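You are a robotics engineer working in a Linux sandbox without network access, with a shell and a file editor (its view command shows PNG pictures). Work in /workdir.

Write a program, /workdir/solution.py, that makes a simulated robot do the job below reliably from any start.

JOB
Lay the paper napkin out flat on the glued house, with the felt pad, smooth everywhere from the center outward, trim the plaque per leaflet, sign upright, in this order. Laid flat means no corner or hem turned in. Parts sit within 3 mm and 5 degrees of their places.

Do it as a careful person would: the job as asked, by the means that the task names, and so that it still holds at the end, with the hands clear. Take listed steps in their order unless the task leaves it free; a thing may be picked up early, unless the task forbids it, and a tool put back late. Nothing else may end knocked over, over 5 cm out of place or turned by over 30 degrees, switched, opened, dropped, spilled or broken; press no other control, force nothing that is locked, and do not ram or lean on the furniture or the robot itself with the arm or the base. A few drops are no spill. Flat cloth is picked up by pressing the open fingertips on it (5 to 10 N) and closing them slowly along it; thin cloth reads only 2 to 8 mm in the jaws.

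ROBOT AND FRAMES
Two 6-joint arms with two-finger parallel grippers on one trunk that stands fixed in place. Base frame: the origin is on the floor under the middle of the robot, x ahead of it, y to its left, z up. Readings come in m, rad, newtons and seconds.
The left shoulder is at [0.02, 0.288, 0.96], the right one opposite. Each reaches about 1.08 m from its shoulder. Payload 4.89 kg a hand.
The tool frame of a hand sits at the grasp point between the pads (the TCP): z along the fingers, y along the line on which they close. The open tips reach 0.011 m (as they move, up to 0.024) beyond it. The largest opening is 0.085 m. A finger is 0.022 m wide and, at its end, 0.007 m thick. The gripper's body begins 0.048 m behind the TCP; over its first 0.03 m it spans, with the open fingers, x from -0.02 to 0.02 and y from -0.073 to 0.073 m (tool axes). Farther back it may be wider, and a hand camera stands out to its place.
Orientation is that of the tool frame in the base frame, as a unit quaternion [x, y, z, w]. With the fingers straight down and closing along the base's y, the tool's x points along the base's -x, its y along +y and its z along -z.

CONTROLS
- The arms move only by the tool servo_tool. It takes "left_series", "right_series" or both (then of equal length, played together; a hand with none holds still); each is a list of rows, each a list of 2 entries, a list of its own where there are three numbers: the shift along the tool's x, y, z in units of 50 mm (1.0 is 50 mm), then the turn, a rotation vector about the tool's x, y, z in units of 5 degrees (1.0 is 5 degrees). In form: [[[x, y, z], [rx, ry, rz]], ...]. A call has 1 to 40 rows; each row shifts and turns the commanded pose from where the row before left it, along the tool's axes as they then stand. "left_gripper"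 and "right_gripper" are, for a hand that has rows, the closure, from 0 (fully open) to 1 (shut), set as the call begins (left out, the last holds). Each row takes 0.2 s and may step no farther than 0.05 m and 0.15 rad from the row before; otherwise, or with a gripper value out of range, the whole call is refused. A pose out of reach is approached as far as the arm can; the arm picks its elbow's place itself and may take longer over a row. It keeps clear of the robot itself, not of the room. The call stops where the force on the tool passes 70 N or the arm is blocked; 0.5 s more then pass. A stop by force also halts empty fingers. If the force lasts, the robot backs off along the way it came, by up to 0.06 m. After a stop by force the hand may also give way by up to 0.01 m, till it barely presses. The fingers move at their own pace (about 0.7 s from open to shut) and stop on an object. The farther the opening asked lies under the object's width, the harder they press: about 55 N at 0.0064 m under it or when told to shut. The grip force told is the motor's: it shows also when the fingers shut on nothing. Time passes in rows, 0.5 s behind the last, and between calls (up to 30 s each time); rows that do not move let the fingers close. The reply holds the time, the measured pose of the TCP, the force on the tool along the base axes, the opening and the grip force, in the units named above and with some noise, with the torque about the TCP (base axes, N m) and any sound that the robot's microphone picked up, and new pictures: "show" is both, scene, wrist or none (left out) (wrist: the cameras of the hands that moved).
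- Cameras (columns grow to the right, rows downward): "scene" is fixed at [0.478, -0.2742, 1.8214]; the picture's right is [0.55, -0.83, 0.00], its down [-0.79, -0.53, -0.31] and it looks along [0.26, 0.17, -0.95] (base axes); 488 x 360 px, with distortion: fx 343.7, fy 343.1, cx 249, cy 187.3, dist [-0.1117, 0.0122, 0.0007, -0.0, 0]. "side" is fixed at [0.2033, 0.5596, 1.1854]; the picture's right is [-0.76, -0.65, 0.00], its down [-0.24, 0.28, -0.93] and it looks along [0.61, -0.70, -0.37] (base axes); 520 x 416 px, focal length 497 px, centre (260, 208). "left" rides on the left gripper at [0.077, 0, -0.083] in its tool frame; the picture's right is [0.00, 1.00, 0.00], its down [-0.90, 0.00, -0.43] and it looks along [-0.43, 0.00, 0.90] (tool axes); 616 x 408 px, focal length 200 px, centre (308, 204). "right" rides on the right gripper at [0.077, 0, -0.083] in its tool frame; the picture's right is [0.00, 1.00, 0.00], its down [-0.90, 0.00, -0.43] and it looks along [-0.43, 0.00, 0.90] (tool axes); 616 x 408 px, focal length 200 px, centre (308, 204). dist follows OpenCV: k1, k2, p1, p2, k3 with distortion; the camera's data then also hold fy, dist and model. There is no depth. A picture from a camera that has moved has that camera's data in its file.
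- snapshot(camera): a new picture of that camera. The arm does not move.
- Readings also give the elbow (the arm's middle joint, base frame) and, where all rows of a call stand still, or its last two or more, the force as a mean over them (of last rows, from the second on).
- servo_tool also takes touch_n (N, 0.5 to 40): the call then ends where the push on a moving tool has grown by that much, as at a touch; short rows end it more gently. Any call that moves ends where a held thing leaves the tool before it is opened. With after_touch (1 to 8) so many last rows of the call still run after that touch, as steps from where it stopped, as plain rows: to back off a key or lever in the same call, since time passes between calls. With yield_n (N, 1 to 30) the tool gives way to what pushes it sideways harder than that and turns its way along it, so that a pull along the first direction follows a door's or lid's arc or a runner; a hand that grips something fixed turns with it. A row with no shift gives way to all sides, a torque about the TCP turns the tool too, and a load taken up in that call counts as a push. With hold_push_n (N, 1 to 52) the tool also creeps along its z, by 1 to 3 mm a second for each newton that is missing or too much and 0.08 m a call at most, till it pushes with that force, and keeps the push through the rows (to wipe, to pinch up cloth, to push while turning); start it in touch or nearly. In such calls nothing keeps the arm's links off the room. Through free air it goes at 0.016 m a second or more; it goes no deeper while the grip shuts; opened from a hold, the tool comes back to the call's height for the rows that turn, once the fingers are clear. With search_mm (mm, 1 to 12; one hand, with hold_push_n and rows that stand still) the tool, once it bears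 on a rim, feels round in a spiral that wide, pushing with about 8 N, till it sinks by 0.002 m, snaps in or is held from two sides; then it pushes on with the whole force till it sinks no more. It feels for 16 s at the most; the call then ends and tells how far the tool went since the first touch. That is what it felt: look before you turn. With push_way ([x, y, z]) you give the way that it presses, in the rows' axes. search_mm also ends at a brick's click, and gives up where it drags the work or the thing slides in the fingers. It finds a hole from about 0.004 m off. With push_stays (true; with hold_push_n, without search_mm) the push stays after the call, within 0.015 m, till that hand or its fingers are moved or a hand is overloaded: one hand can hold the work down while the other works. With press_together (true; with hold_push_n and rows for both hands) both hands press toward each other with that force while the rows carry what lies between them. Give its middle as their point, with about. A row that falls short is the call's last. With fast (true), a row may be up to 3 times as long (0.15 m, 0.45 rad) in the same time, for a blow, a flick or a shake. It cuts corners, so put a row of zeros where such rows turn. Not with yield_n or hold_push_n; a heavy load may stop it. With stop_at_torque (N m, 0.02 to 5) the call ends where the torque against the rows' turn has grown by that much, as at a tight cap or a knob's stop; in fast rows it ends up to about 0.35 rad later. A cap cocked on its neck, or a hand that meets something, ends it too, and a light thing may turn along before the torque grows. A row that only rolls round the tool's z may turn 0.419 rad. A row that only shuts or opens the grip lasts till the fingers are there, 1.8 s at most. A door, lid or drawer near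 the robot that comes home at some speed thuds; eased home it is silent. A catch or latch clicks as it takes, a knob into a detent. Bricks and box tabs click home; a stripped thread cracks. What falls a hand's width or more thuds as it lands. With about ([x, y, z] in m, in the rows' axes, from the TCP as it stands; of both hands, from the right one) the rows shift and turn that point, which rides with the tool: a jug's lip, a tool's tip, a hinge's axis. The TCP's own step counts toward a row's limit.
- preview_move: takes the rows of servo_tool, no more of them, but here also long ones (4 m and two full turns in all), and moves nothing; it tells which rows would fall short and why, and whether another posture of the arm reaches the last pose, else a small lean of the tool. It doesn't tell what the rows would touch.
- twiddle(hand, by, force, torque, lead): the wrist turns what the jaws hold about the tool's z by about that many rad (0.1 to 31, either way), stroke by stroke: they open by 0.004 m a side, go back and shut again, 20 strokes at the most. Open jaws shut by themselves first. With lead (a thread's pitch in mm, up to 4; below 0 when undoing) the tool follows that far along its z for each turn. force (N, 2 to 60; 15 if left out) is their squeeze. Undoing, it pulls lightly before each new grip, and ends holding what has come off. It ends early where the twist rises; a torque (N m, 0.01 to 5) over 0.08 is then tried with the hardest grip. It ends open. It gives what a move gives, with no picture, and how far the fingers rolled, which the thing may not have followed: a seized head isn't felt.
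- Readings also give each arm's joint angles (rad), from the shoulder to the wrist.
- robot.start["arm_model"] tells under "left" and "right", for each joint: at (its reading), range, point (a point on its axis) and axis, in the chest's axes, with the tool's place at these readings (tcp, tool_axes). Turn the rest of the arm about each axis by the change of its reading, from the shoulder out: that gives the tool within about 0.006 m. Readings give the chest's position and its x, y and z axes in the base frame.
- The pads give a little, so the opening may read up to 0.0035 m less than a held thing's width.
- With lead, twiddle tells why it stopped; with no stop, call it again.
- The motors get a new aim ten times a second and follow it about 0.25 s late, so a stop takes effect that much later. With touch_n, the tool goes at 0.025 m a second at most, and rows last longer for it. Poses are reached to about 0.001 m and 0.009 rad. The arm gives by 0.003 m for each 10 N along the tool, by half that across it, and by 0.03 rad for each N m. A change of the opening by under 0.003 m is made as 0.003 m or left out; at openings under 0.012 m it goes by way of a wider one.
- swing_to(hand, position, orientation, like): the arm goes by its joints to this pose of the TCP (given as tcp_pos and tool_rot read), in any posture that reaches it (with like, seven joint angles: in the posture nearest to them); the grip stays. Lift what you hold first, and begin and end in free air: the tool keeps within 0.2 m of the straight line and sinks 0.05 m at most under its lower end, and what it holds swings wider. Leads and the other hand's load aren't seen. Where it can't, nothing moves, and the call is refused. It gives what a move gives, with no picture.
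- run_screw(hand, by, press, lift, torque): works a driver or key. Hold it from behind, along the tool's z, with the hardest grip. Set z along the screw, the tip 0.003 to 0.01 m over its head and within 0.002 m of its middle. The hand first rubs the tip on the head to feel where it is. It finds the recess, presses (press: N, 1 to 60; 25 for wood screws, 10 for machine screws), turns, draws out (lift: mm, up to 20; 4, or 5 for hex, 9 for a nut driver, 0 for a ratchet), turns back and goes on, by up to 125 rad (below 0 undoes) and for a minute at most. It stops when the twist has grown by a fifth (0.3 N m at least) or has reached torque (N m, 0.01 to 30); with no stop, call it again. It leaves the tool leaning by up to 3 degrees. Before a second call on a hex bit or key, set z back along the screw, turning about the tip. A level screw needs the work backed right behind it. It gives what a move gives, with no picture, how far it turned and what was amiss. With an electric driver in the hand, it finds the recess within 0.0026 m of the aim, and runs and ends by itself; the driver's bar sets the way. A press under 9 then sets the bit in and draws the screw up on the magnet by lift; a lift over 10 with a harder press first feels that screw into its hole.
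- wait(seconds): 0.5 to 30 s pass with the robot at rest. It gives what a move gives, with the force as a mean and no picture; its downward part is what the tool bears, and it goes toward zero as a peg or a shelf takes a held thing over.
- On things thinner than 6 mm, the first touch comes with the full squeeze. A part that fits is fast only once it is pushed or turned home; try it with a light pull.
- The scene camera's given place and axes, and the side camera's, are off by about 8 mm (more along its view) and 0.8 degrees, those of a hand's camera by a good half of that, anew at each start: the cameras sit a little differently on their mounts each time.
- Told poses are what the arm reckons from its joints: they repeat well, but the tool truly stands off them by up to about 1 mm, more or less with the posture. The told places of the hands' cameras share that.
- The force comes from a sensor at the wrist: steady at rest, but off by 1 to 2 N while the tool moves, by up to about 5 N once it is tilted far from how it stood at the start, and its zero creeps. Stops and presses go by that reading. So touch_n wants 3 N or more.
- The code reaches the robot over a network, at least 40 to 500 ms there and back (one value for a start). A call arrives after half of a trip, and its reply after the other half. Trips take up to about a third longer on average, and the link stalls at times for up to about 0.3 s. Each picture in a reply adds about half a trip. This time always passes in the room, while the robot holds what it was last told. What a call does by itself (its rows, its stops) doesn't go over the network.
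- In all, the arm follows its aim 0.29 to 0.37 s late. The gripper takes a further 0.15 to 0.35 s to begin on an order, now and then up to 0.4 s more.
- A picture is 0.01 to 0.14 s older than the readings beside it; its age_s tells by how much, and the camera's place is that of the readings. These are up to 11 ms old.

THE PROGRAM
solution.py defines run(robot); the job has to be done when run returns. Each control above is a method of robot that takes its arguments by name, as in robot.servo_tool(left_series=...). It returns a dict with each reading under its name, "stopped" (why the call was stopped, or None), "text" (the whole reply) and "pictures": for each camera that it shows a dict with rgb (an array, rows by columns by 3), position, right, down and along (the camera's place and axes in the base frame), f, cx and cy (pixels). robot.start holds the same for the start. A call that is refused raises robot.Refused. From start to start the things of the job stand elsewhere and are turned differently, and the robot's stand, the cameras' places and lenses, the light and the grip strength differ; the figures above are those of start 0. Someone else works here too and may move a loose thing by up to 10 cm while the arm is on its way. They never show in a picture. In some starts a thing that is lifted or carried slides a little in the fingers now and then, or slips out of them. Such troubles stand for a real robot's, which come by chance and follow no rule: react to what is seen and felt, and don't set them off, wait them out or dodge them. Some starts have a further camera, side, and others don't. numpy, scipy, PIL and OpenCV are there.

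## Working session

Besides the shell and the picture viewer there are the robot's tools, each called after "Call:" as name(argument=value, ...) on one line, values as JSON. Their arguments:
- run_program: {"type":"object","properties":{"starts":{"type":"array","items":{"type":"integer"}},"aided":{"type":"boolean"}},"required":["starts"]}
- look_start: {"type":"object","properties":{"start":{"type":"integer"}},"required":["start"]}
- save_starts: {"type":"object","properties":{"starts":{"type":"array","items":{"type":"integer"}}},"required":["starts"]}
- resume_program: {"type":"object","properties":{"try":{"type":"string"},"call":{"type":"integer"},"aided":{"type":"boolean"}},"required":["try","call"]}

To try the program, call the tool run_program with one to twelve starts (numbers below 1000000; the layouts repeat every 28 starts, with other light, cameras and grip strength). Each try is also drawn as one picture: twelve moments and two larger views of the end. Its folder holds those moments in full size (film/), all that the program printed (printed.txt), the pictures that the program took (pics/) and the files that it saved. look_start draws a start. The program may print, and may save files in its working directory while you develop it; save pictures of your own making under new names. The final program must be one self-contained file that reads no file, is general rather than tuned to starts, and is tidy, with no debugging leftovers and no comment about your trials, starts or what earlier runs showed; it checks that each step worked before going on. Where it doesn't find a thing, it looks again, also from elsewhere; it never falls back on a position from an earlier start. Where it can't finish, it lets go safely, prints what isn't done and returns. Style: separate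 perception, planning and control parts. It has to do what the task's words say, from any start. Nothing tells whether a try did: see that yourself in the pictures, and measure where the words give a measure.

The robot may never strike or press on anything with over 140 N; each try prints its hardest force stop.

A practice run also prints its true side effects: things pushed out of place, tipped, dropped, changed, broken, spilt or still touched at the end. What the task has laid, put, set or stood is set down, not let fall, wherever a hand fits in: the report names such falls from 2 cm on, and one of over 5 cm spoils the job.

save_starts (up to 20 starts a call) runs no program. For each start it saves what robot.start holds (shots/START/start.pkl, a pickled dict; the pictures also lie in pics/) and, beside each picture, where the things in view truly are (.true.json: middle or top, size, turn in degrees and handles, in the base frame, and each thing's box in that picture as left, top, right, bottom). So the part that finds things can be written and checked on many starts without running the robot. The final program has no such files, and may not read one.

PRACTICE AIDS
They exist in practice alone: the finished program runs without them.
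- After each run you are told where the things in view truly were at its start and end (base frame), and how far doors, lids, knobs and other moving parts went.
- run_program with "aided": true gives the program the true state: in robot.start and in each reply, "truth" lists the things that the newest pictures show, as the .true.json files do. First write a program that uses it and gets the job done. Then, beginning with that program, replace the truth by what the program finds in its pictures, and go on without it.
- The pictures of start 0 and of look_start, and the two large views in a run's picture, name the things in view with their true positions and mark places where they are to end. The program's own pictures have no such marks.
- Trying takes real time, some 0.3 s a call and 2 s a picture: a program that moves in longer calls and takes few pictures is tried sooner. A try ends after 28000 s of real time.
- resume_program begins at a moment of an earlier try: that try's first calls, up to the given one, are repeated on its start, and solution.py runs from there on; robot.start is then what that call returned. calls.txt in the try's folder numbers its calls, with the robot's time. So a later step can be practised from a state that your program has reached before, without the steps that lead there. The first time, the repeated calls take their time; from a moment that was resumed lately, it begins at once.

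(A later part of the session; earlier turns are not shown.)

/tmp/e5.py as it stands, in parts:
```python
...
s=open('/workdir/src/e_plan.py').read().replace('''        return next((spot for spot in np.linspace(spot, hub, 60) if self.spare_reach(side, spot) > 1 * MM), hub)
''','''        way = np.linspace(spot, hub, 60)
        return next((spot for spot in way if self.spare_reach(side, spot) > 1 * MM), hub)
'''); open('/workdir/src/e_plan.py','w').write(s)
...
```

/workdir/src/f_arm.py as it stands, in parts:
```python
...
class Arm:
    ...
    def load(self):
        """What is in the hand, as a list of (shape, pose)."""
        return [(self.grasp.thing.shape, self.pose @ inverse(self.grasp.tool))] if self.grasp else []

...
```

View /workdir/v/a.png

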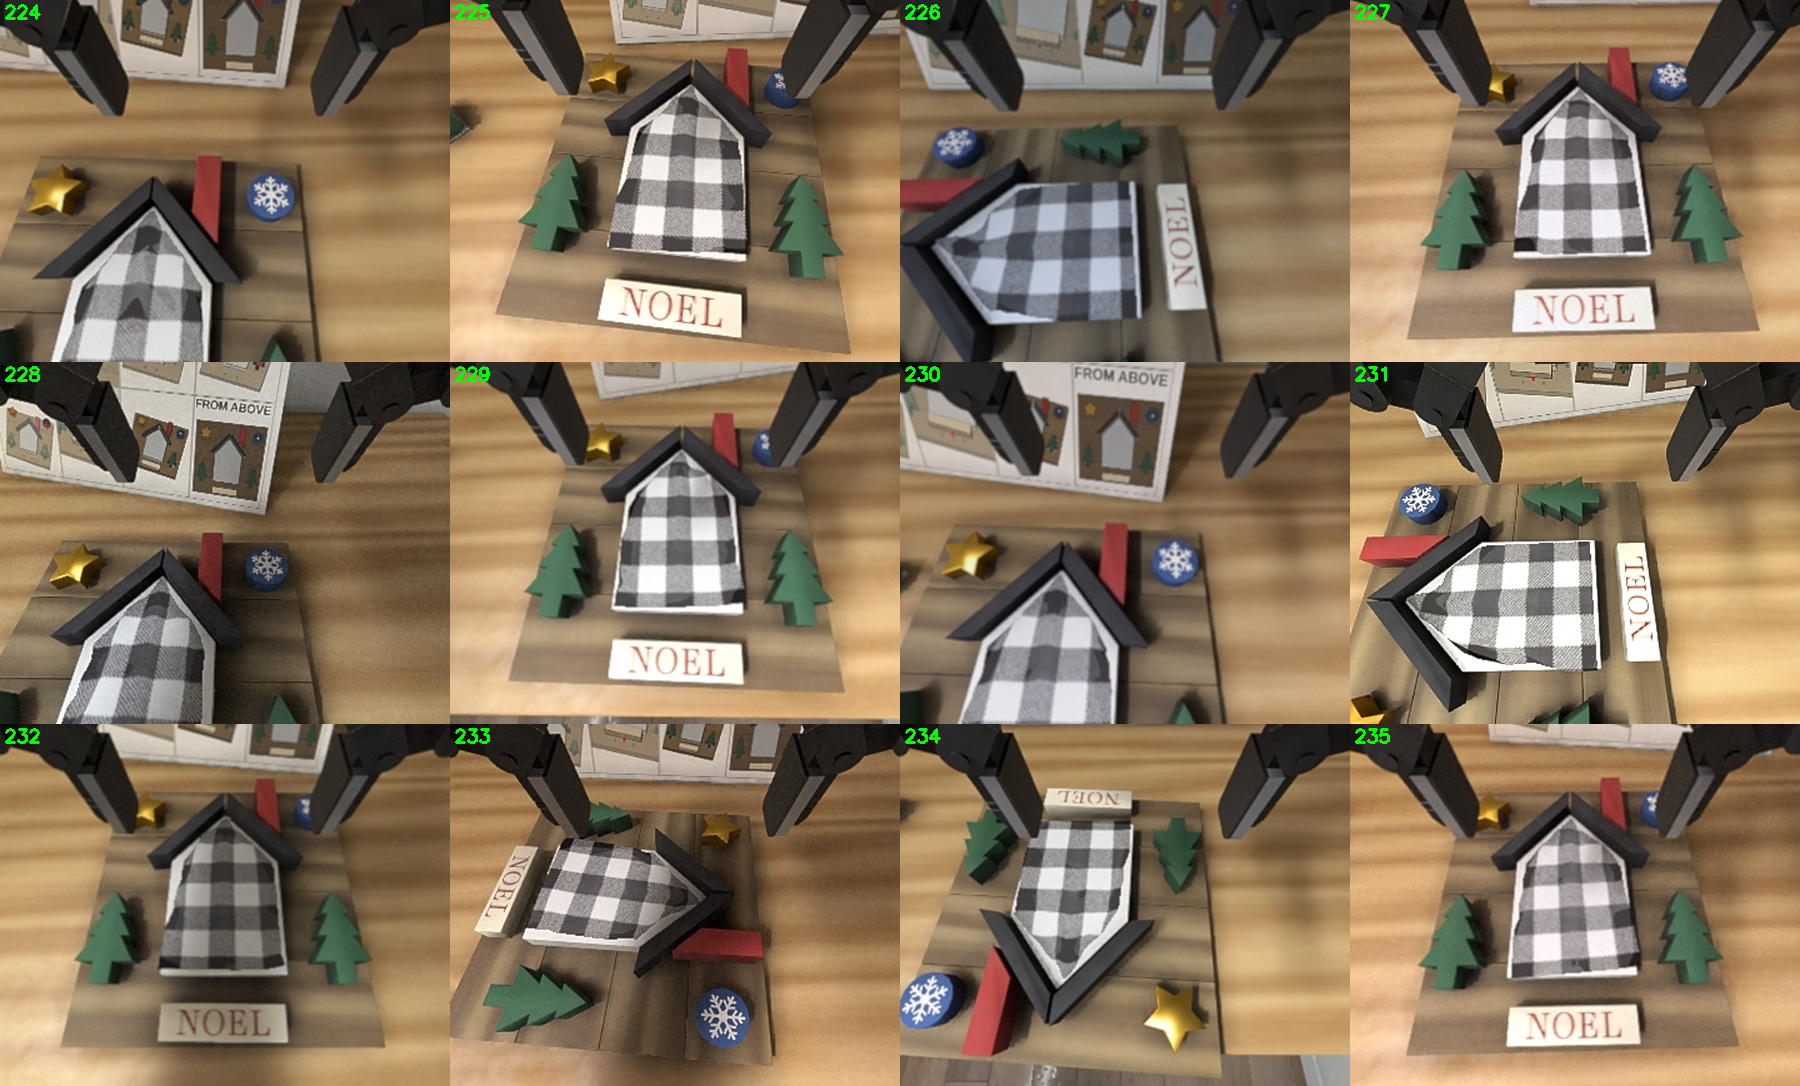

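View /workdir/runs/103_start234/film.png

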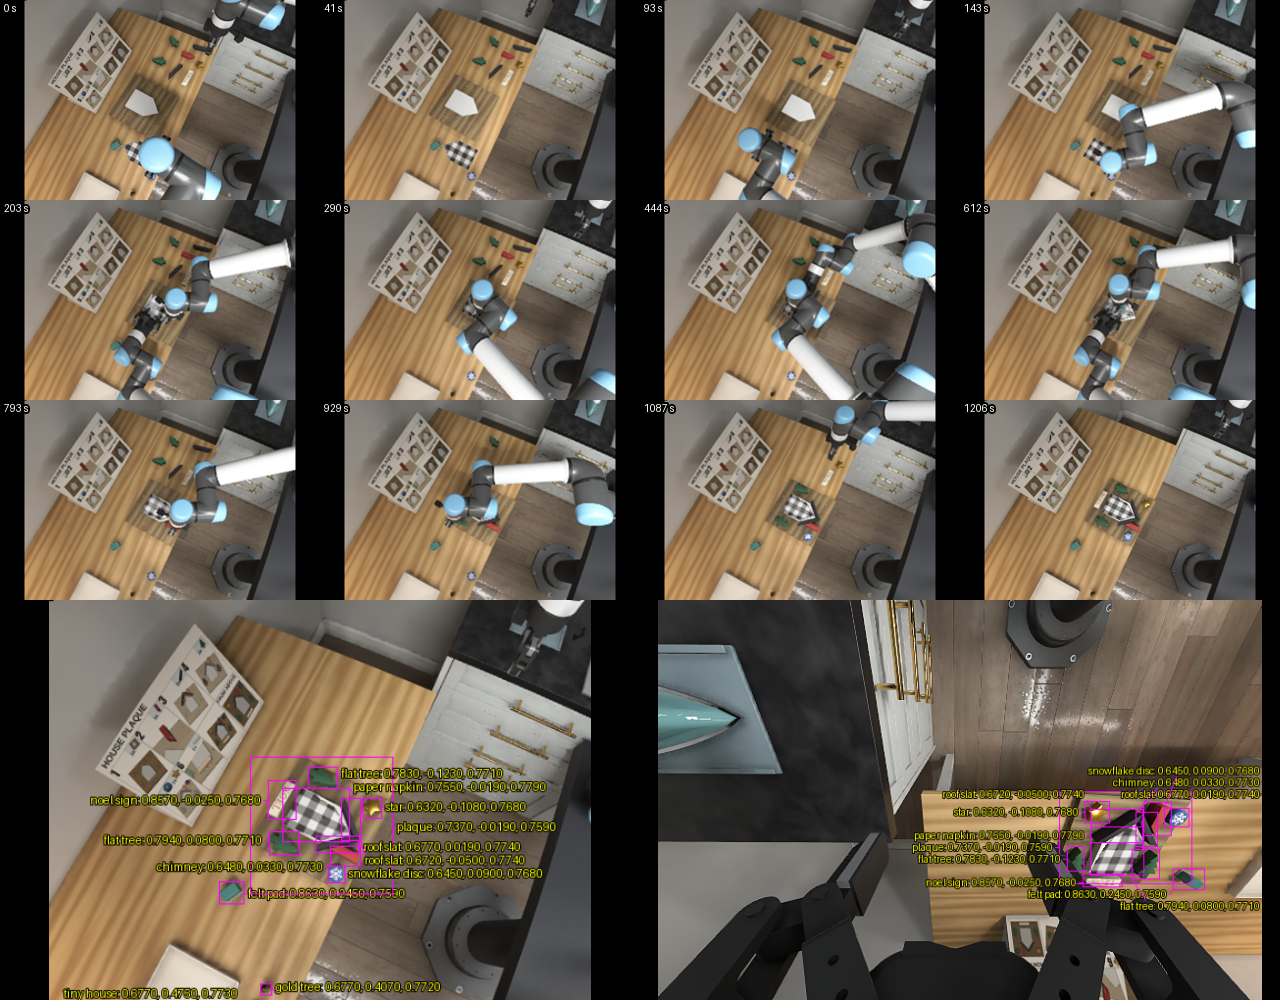

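```bash
cd /workdir; cp /tmp/m103.py dev/m103.py; python3 -c "exec(open('dev/m103.py').read())"; head -c 1500 runs/103_start234/calls.txt; echo ...; sed -n 25,60p runs/103_start234/calls.txt | cut -c1-200
```

```text
224 worst 1.2 mm 1 deg
225 worst 1.3 mm 1 deg
226 worst 2.0 mm 1 deg
227 worst 1.7 mm 1 deg
228 worst 0.9 mm 1 deg
229 worst 1.4 mm 1 deg
230 worst 1.4 mm 1 deg
231 worst 1.9 mm 2 deg
232 worst 1.4 mm 1 deg
233 worst 1.8 mm 1 deg
234 worst 1.4 mm 1 deg
235 worst 1.2 mm 1 deg
1 2.2 s servo_tool
2 2.5 s snapshot
3 4.8 s servo_tool
4 5.1 s snapshot
5 7.5 s servo_tool
6 7.8 s snapshot
7 10.2 s servo_tool
8 10.4 s snapshot
9 12.8 s servo_tool
10 13.0 s snapshot
11 15.4 s servo_tool
12 15.7 s snapshot
13 18.6 s servo_tool
14 18.9 s snapshot
15 22.5 s servo_tool
16 22.8 s snapshot
17 26.4 s servo_tool
18 26.7 s snapshot
19 29.9 s servo_tool
20 30.2 s snapshot
21 34.0 s servo_tool
22 34.2 s snapshot
23 40.7 s servo_tool
24 44.3 s servo_tool
25 44.7 s snapshot
26 48.2 s servo_tool
27 48.5 s snapshot
28 52.2 s servo_tool
29 52.5 s snapshot
30 55.8 s servo_tool
31 56.0 s snapshot
32 59.8 s servo_tool
33 60.1 s snapshot
34 70.8 s servo_tool
35 73.4 s servo_tool
36 76.6 s servo_tool
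37 77.9 s servo_tool
38 79.5 s servo_tool
39 81.2 s servo_tool
40 81.5 s snapshot
41 85.0 s servo_tool
42 85.3 s snapshot
43 89.5 s servo_tool
44 93.2 s servo_tool
45 93.5 s snapshot
46 99.6 s servo_tool
47 99.9 s snapshot
48 101.9 s servo_tool
49 103.4 s servo_tool
50 105.3 s servo_tool
51 107.1 s servo_tool
52 108.4 s servo_tool
53 109.7 s servo_tool
54 114.0 s servo_tool
55 118.2 s servo_tool
56 122.5 s servo_tool
57 126.8 s servo_tool
58 129.0 s servo_tool
59 132.3 s servo_tool
60 132.5 s snapshot
61 136.4 s servo_tool
62 143.0 s servo_tool
63 143.3 s snapshot
64 145.3 s servo_tool
65 145.6 s snapshot
66 147.0 s servo_tool
67 148.3 s servo_tool
68 150.2 s servo_tool
69 152.3 s servo_tool
70 158.5 s servo_tool
71 160.3 s servo_tool
72 162.2 s servo_tool
73 165.1 s servo_tool
74...
25 44.7 s snapshot
26 48.2 s servo_tool
27 48.5 s snapshot
28 52.2 s servo_tool
29 52.5 s snapshot
30 55.8 s servo_tool
31 56.0 s snapshot
32 59.8 s servo_tool
33 60.1 s snapshot
34 70.8 s servo_tool
35 73.4 s servo_tool
36 76.6 s servo_tool
37 77.9 s servo_tool
38 79.5 s servo_tool
39 81.2 s servo_tool
40 81.5 s snapshot
41 85.0 s servo_tool
42 85.3 s snapshot
43 89.5 s servo_tool
44 93.2 s servo_tool
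45 93.5 s snapshot
46 99.6 s servo_tool
47 99.9 s snapshot
48 101.9 s servo_tool
49 103.4 s servo_tool
50 105.3 s servo_tool
51 107.1 s servo_tool
52 108.4 s servo_tool
53 109.7 s servo_tool
54 114.0 s servo_tool
55 118.2 s servo_tool
56 122.5 s servo_tool
57 126.8 s servo_tool
58 129.0 s servo_tool
59 132.3 s servo_tool
60 132.5 s snapshot
```

```bash
cd /workdir; python3 - <<'P'
import glob,cv2,json,numpy as np
ims=[]
for c in (31,33,40,42,45,47):
    f=glob.glob('runs/103_start234/pics/%03d_*.png'%c)[0]; j=json.load(open(f[:-4]+'.json'))
    print(c,f.split('/')[-1],np.round(j.get('position'),3))
    im=cv2.imread(f)[::-1,::-1].copy(); cv2.putText(im,str(c),(4,20),0,.7,(0,255,0),2); ims.append(im)
cv2.imwrite('v/a.png',np.vstack([np.hstack(ims[i:i+3]) for i in (0,3)]))
P
```

```text
31 031_right.png [ 0.743 -0.008  1.04 ]Traceback (most recent call last):
  File "<stdin>", line 4, in <module>
IndexError: list index out of range
```

View /workdir/v/a.png

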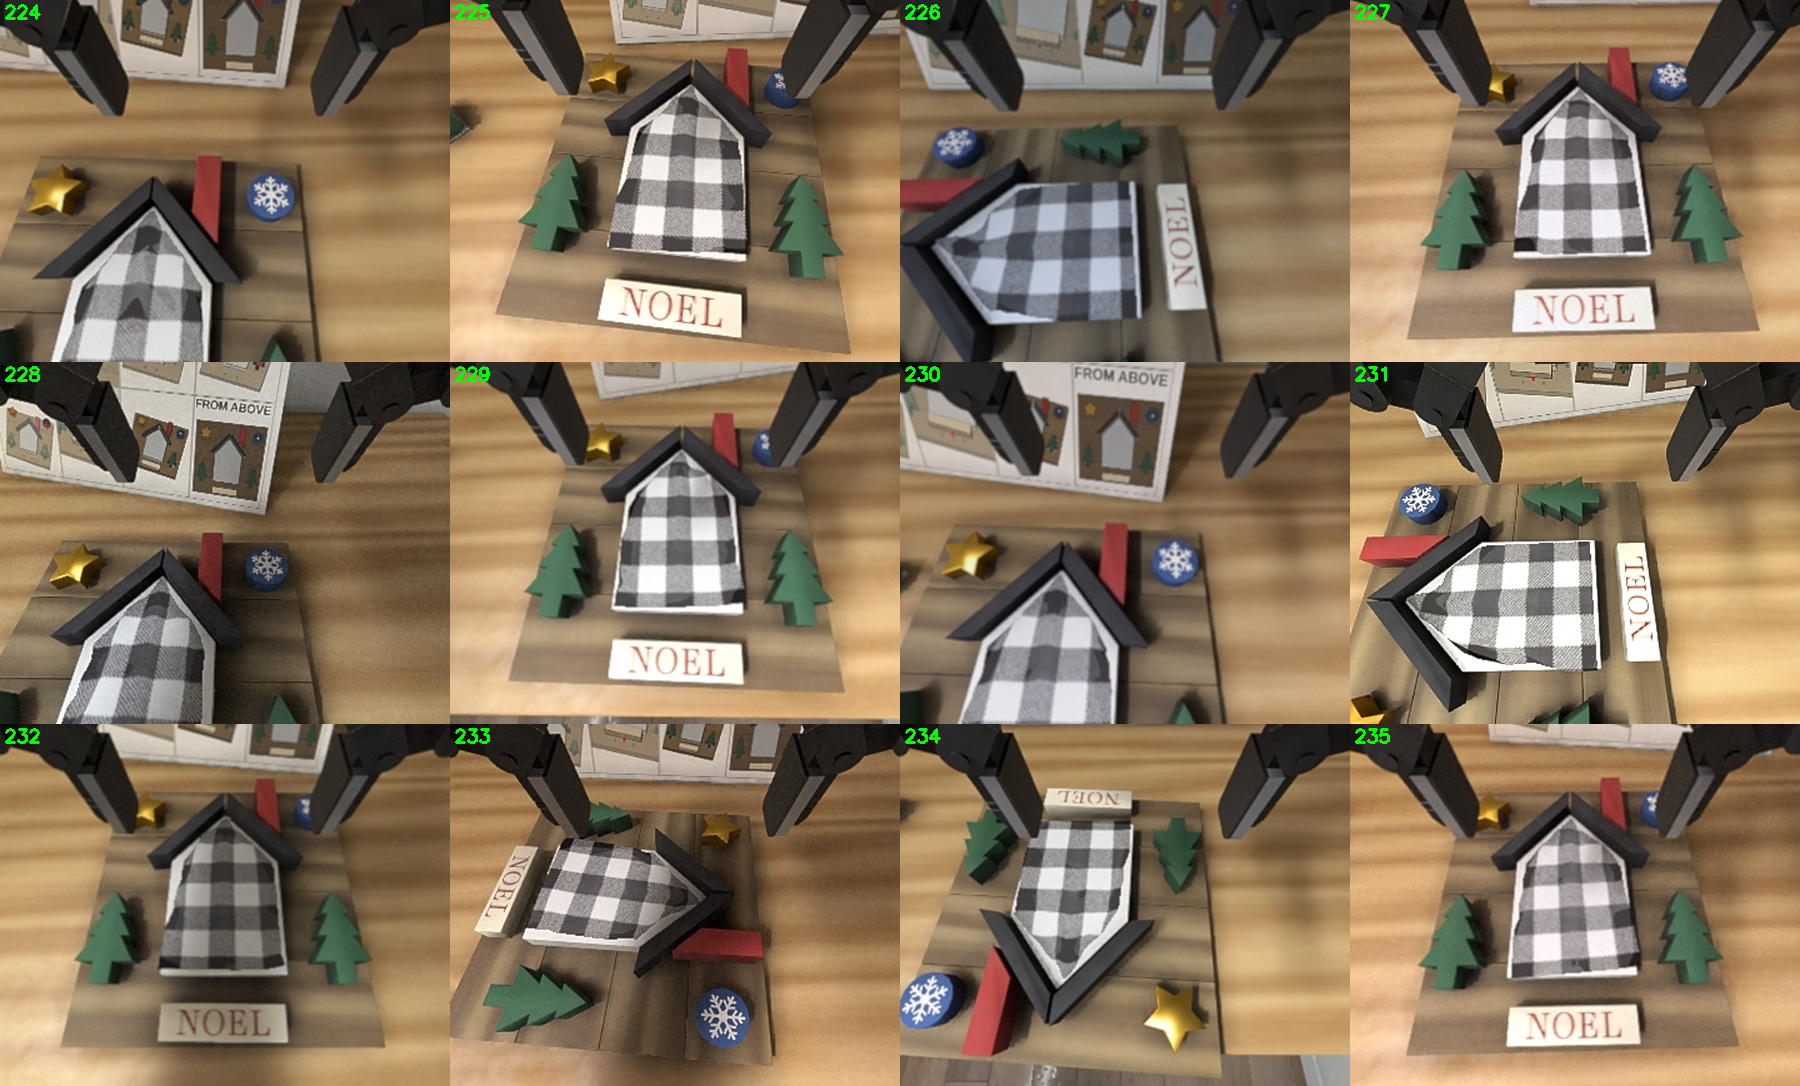

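```bash
cd /workdir; ls runs/103_start234/pics | grep png | head -40 | tr '\n' ' '; python3 - <<'P'
import glob,cv2,json,numpy as np
ims=[]
F=[f for f in sorted(glob.glob('runs/103_start234/pics/*.png')) if 27<=int(f.split('/')[-1][:3])<=65][:6]
for f in F:
    j=json.load(open(f[:-4]+'.json')); print(f.split('/')[-1],np.round(j.get('position'),3))
    im=cv2.imread(f)[::-1,::-1].copy(); cv2.putText(im,f.split('/')[-1],(4,20),0,.7,(0,255,0),2); ims.append(im)
while len(ims)<6: ims.append(0*ims[0])
cv2.imwrite('v/a.png',np.vstack([np.hstack(ims[i:i+3]) for i in (0,3)]))
P
```

```text
000_left.png 000_right.png 000_scene.png 000_side.png 002_left.png 004_right.png 007_right.png 010_right.png 012_left.png 015_left.png 017_left.png 020_left.png 022_left.png 025_left.png 027_left.png 031_right.png 034_right.png 036_right.png 039_right.png 041_right.png 050_right.png 053_right.png 057_left.png 060_left.png 077_left.png 081_right.png 083_right.png 102_left.png 122_right.png 125_left.png 128_left.png 131_left.png 135_left.png 138_left.png 301_left.png 309_right.png 311_right.png 313_right.png 317_right.png 329_right.png 027_left.png [ 0.798 -0.014  1.017]
031_right.png [ 0.743 -0.008  1.04 ]
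034_right.png [0.828 0.002 0.979]
036_right.png [ 0.789 -0.008  0.948]
039_right.png [ 0.805 -0.089  0.978]
041_right.png [ 0.799 -0.003  1.018]
```

View /workdir/v/a.png

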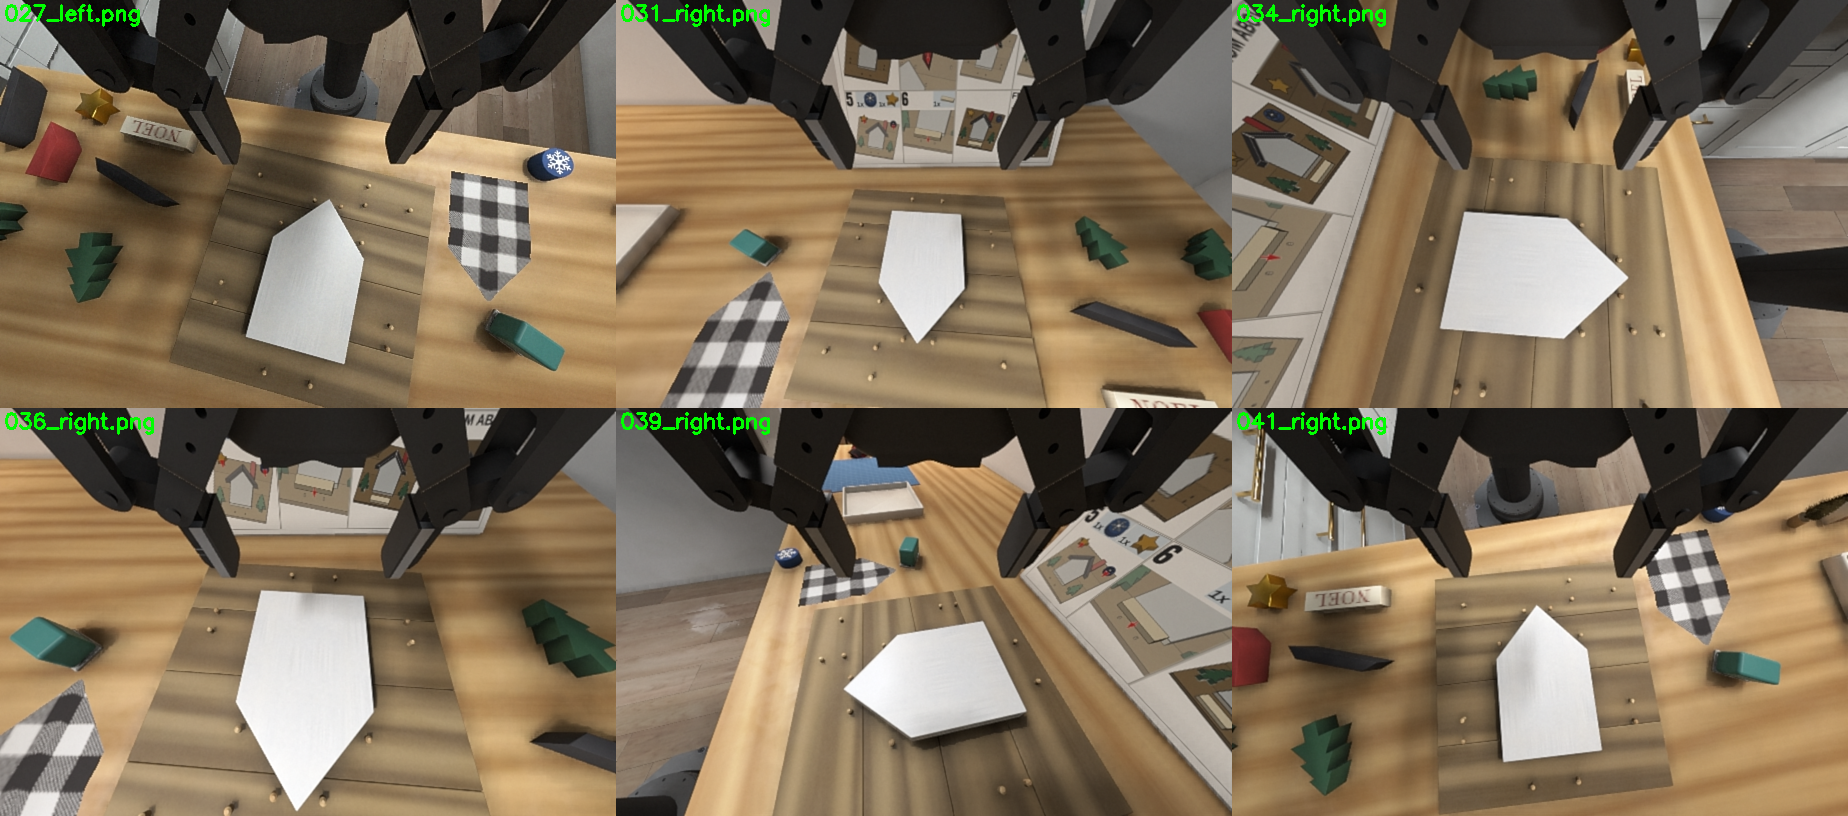

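```bash
cd /workdir; python3 - <<'P'
import glob,cv2,json,numpy as np
ims=[]
for n in ('041_right','050_right','053_right'):
    f='runs/103_start234/pics/%s.png'%n
    j=json.load(open(f[:-4]+'.json')); print(n,np.round(j.get('position'),3))
    im=cv2.imread(f)[::-1,::-1].copy(); cv2.putText(im,n,(4,20),0,.7,(0,255,0),2); ims.append(im)
cv2.imwrite('v/a.png',np.hstack(ims))
P
grep -n "def draw_in" -A16 solution.py; grep -n "def follow_plaque" -A14 solution.py
```

```text
041_right [ 0.799 -0.003  1.018]
050_right [ 0.779 -0.004  0.988]
053_right [ 0.704 -0.017  1.018]
2233:    def draw_in(self):
2234-        """Draws the plaque a little nearer if upright hands don't reach all of the house."""
2235-        for _ in range(3):
2236-            shift = self.planner.plaque_shift()
2237-            if shift is None:
2238-                return
2239-            side, touching = self.planner.pull(shift)
2240-            arm, clear = self.hands.alone(side), -12 * MM * unit(shift)
2241-            self.hands.travel(arm, raised(shifted(touching, clear), HOVER), opening=0.0)
2242-            if not arm.feel_to(shifted(touching, clear), 4, 0.025):
2243-                arm.feel_to(shifted(touching, shift), 25, 0.015)
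2244-                arm.move(shifted(arm.pose, clear / 2), 0.03)
2245-            arm.rise(HOVER)
2246-            self.hands.follow_plaque(side)
2247-
2248-    def spread(self):
2249-        """Lifts the napkin by its tip and draws it over the house. Gives the side that did it.
1945:    def follow_plaque(self, side=None, height=0.21, spot=(0, 0)):
1946-        """Measures the plaque anew from above a spot of it, for it slides easily. Gives pose and view."""
1947-        for higher in (0, 0.03, -0.02, 0.06):
1948-            top = transform(self.bench.plaque["left"], (*spot, HOUSE_TOP))
1949-            arm, view = self.look_on(top, height + higher, side)
1950-            expected = self.bench.plaque[arm.side]
1951-            fit = find_plaque(self.bench.assembly, expected, view, arm.load)
1952-            if fit.support > FOUND:
1953-                self.bench.move_plaque(arm.side, fit.pose)
1954-                if distance(fit.pose, expected) < 50 * MM:
1955-                    return fit.pose, view
1956-        raise Trouble("the plaque was lost from sight")
1957-
1958-    def hover(self, arm, place_of):
1959-        """Brings the thing in hand above the plaque, and measures both anew.
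```

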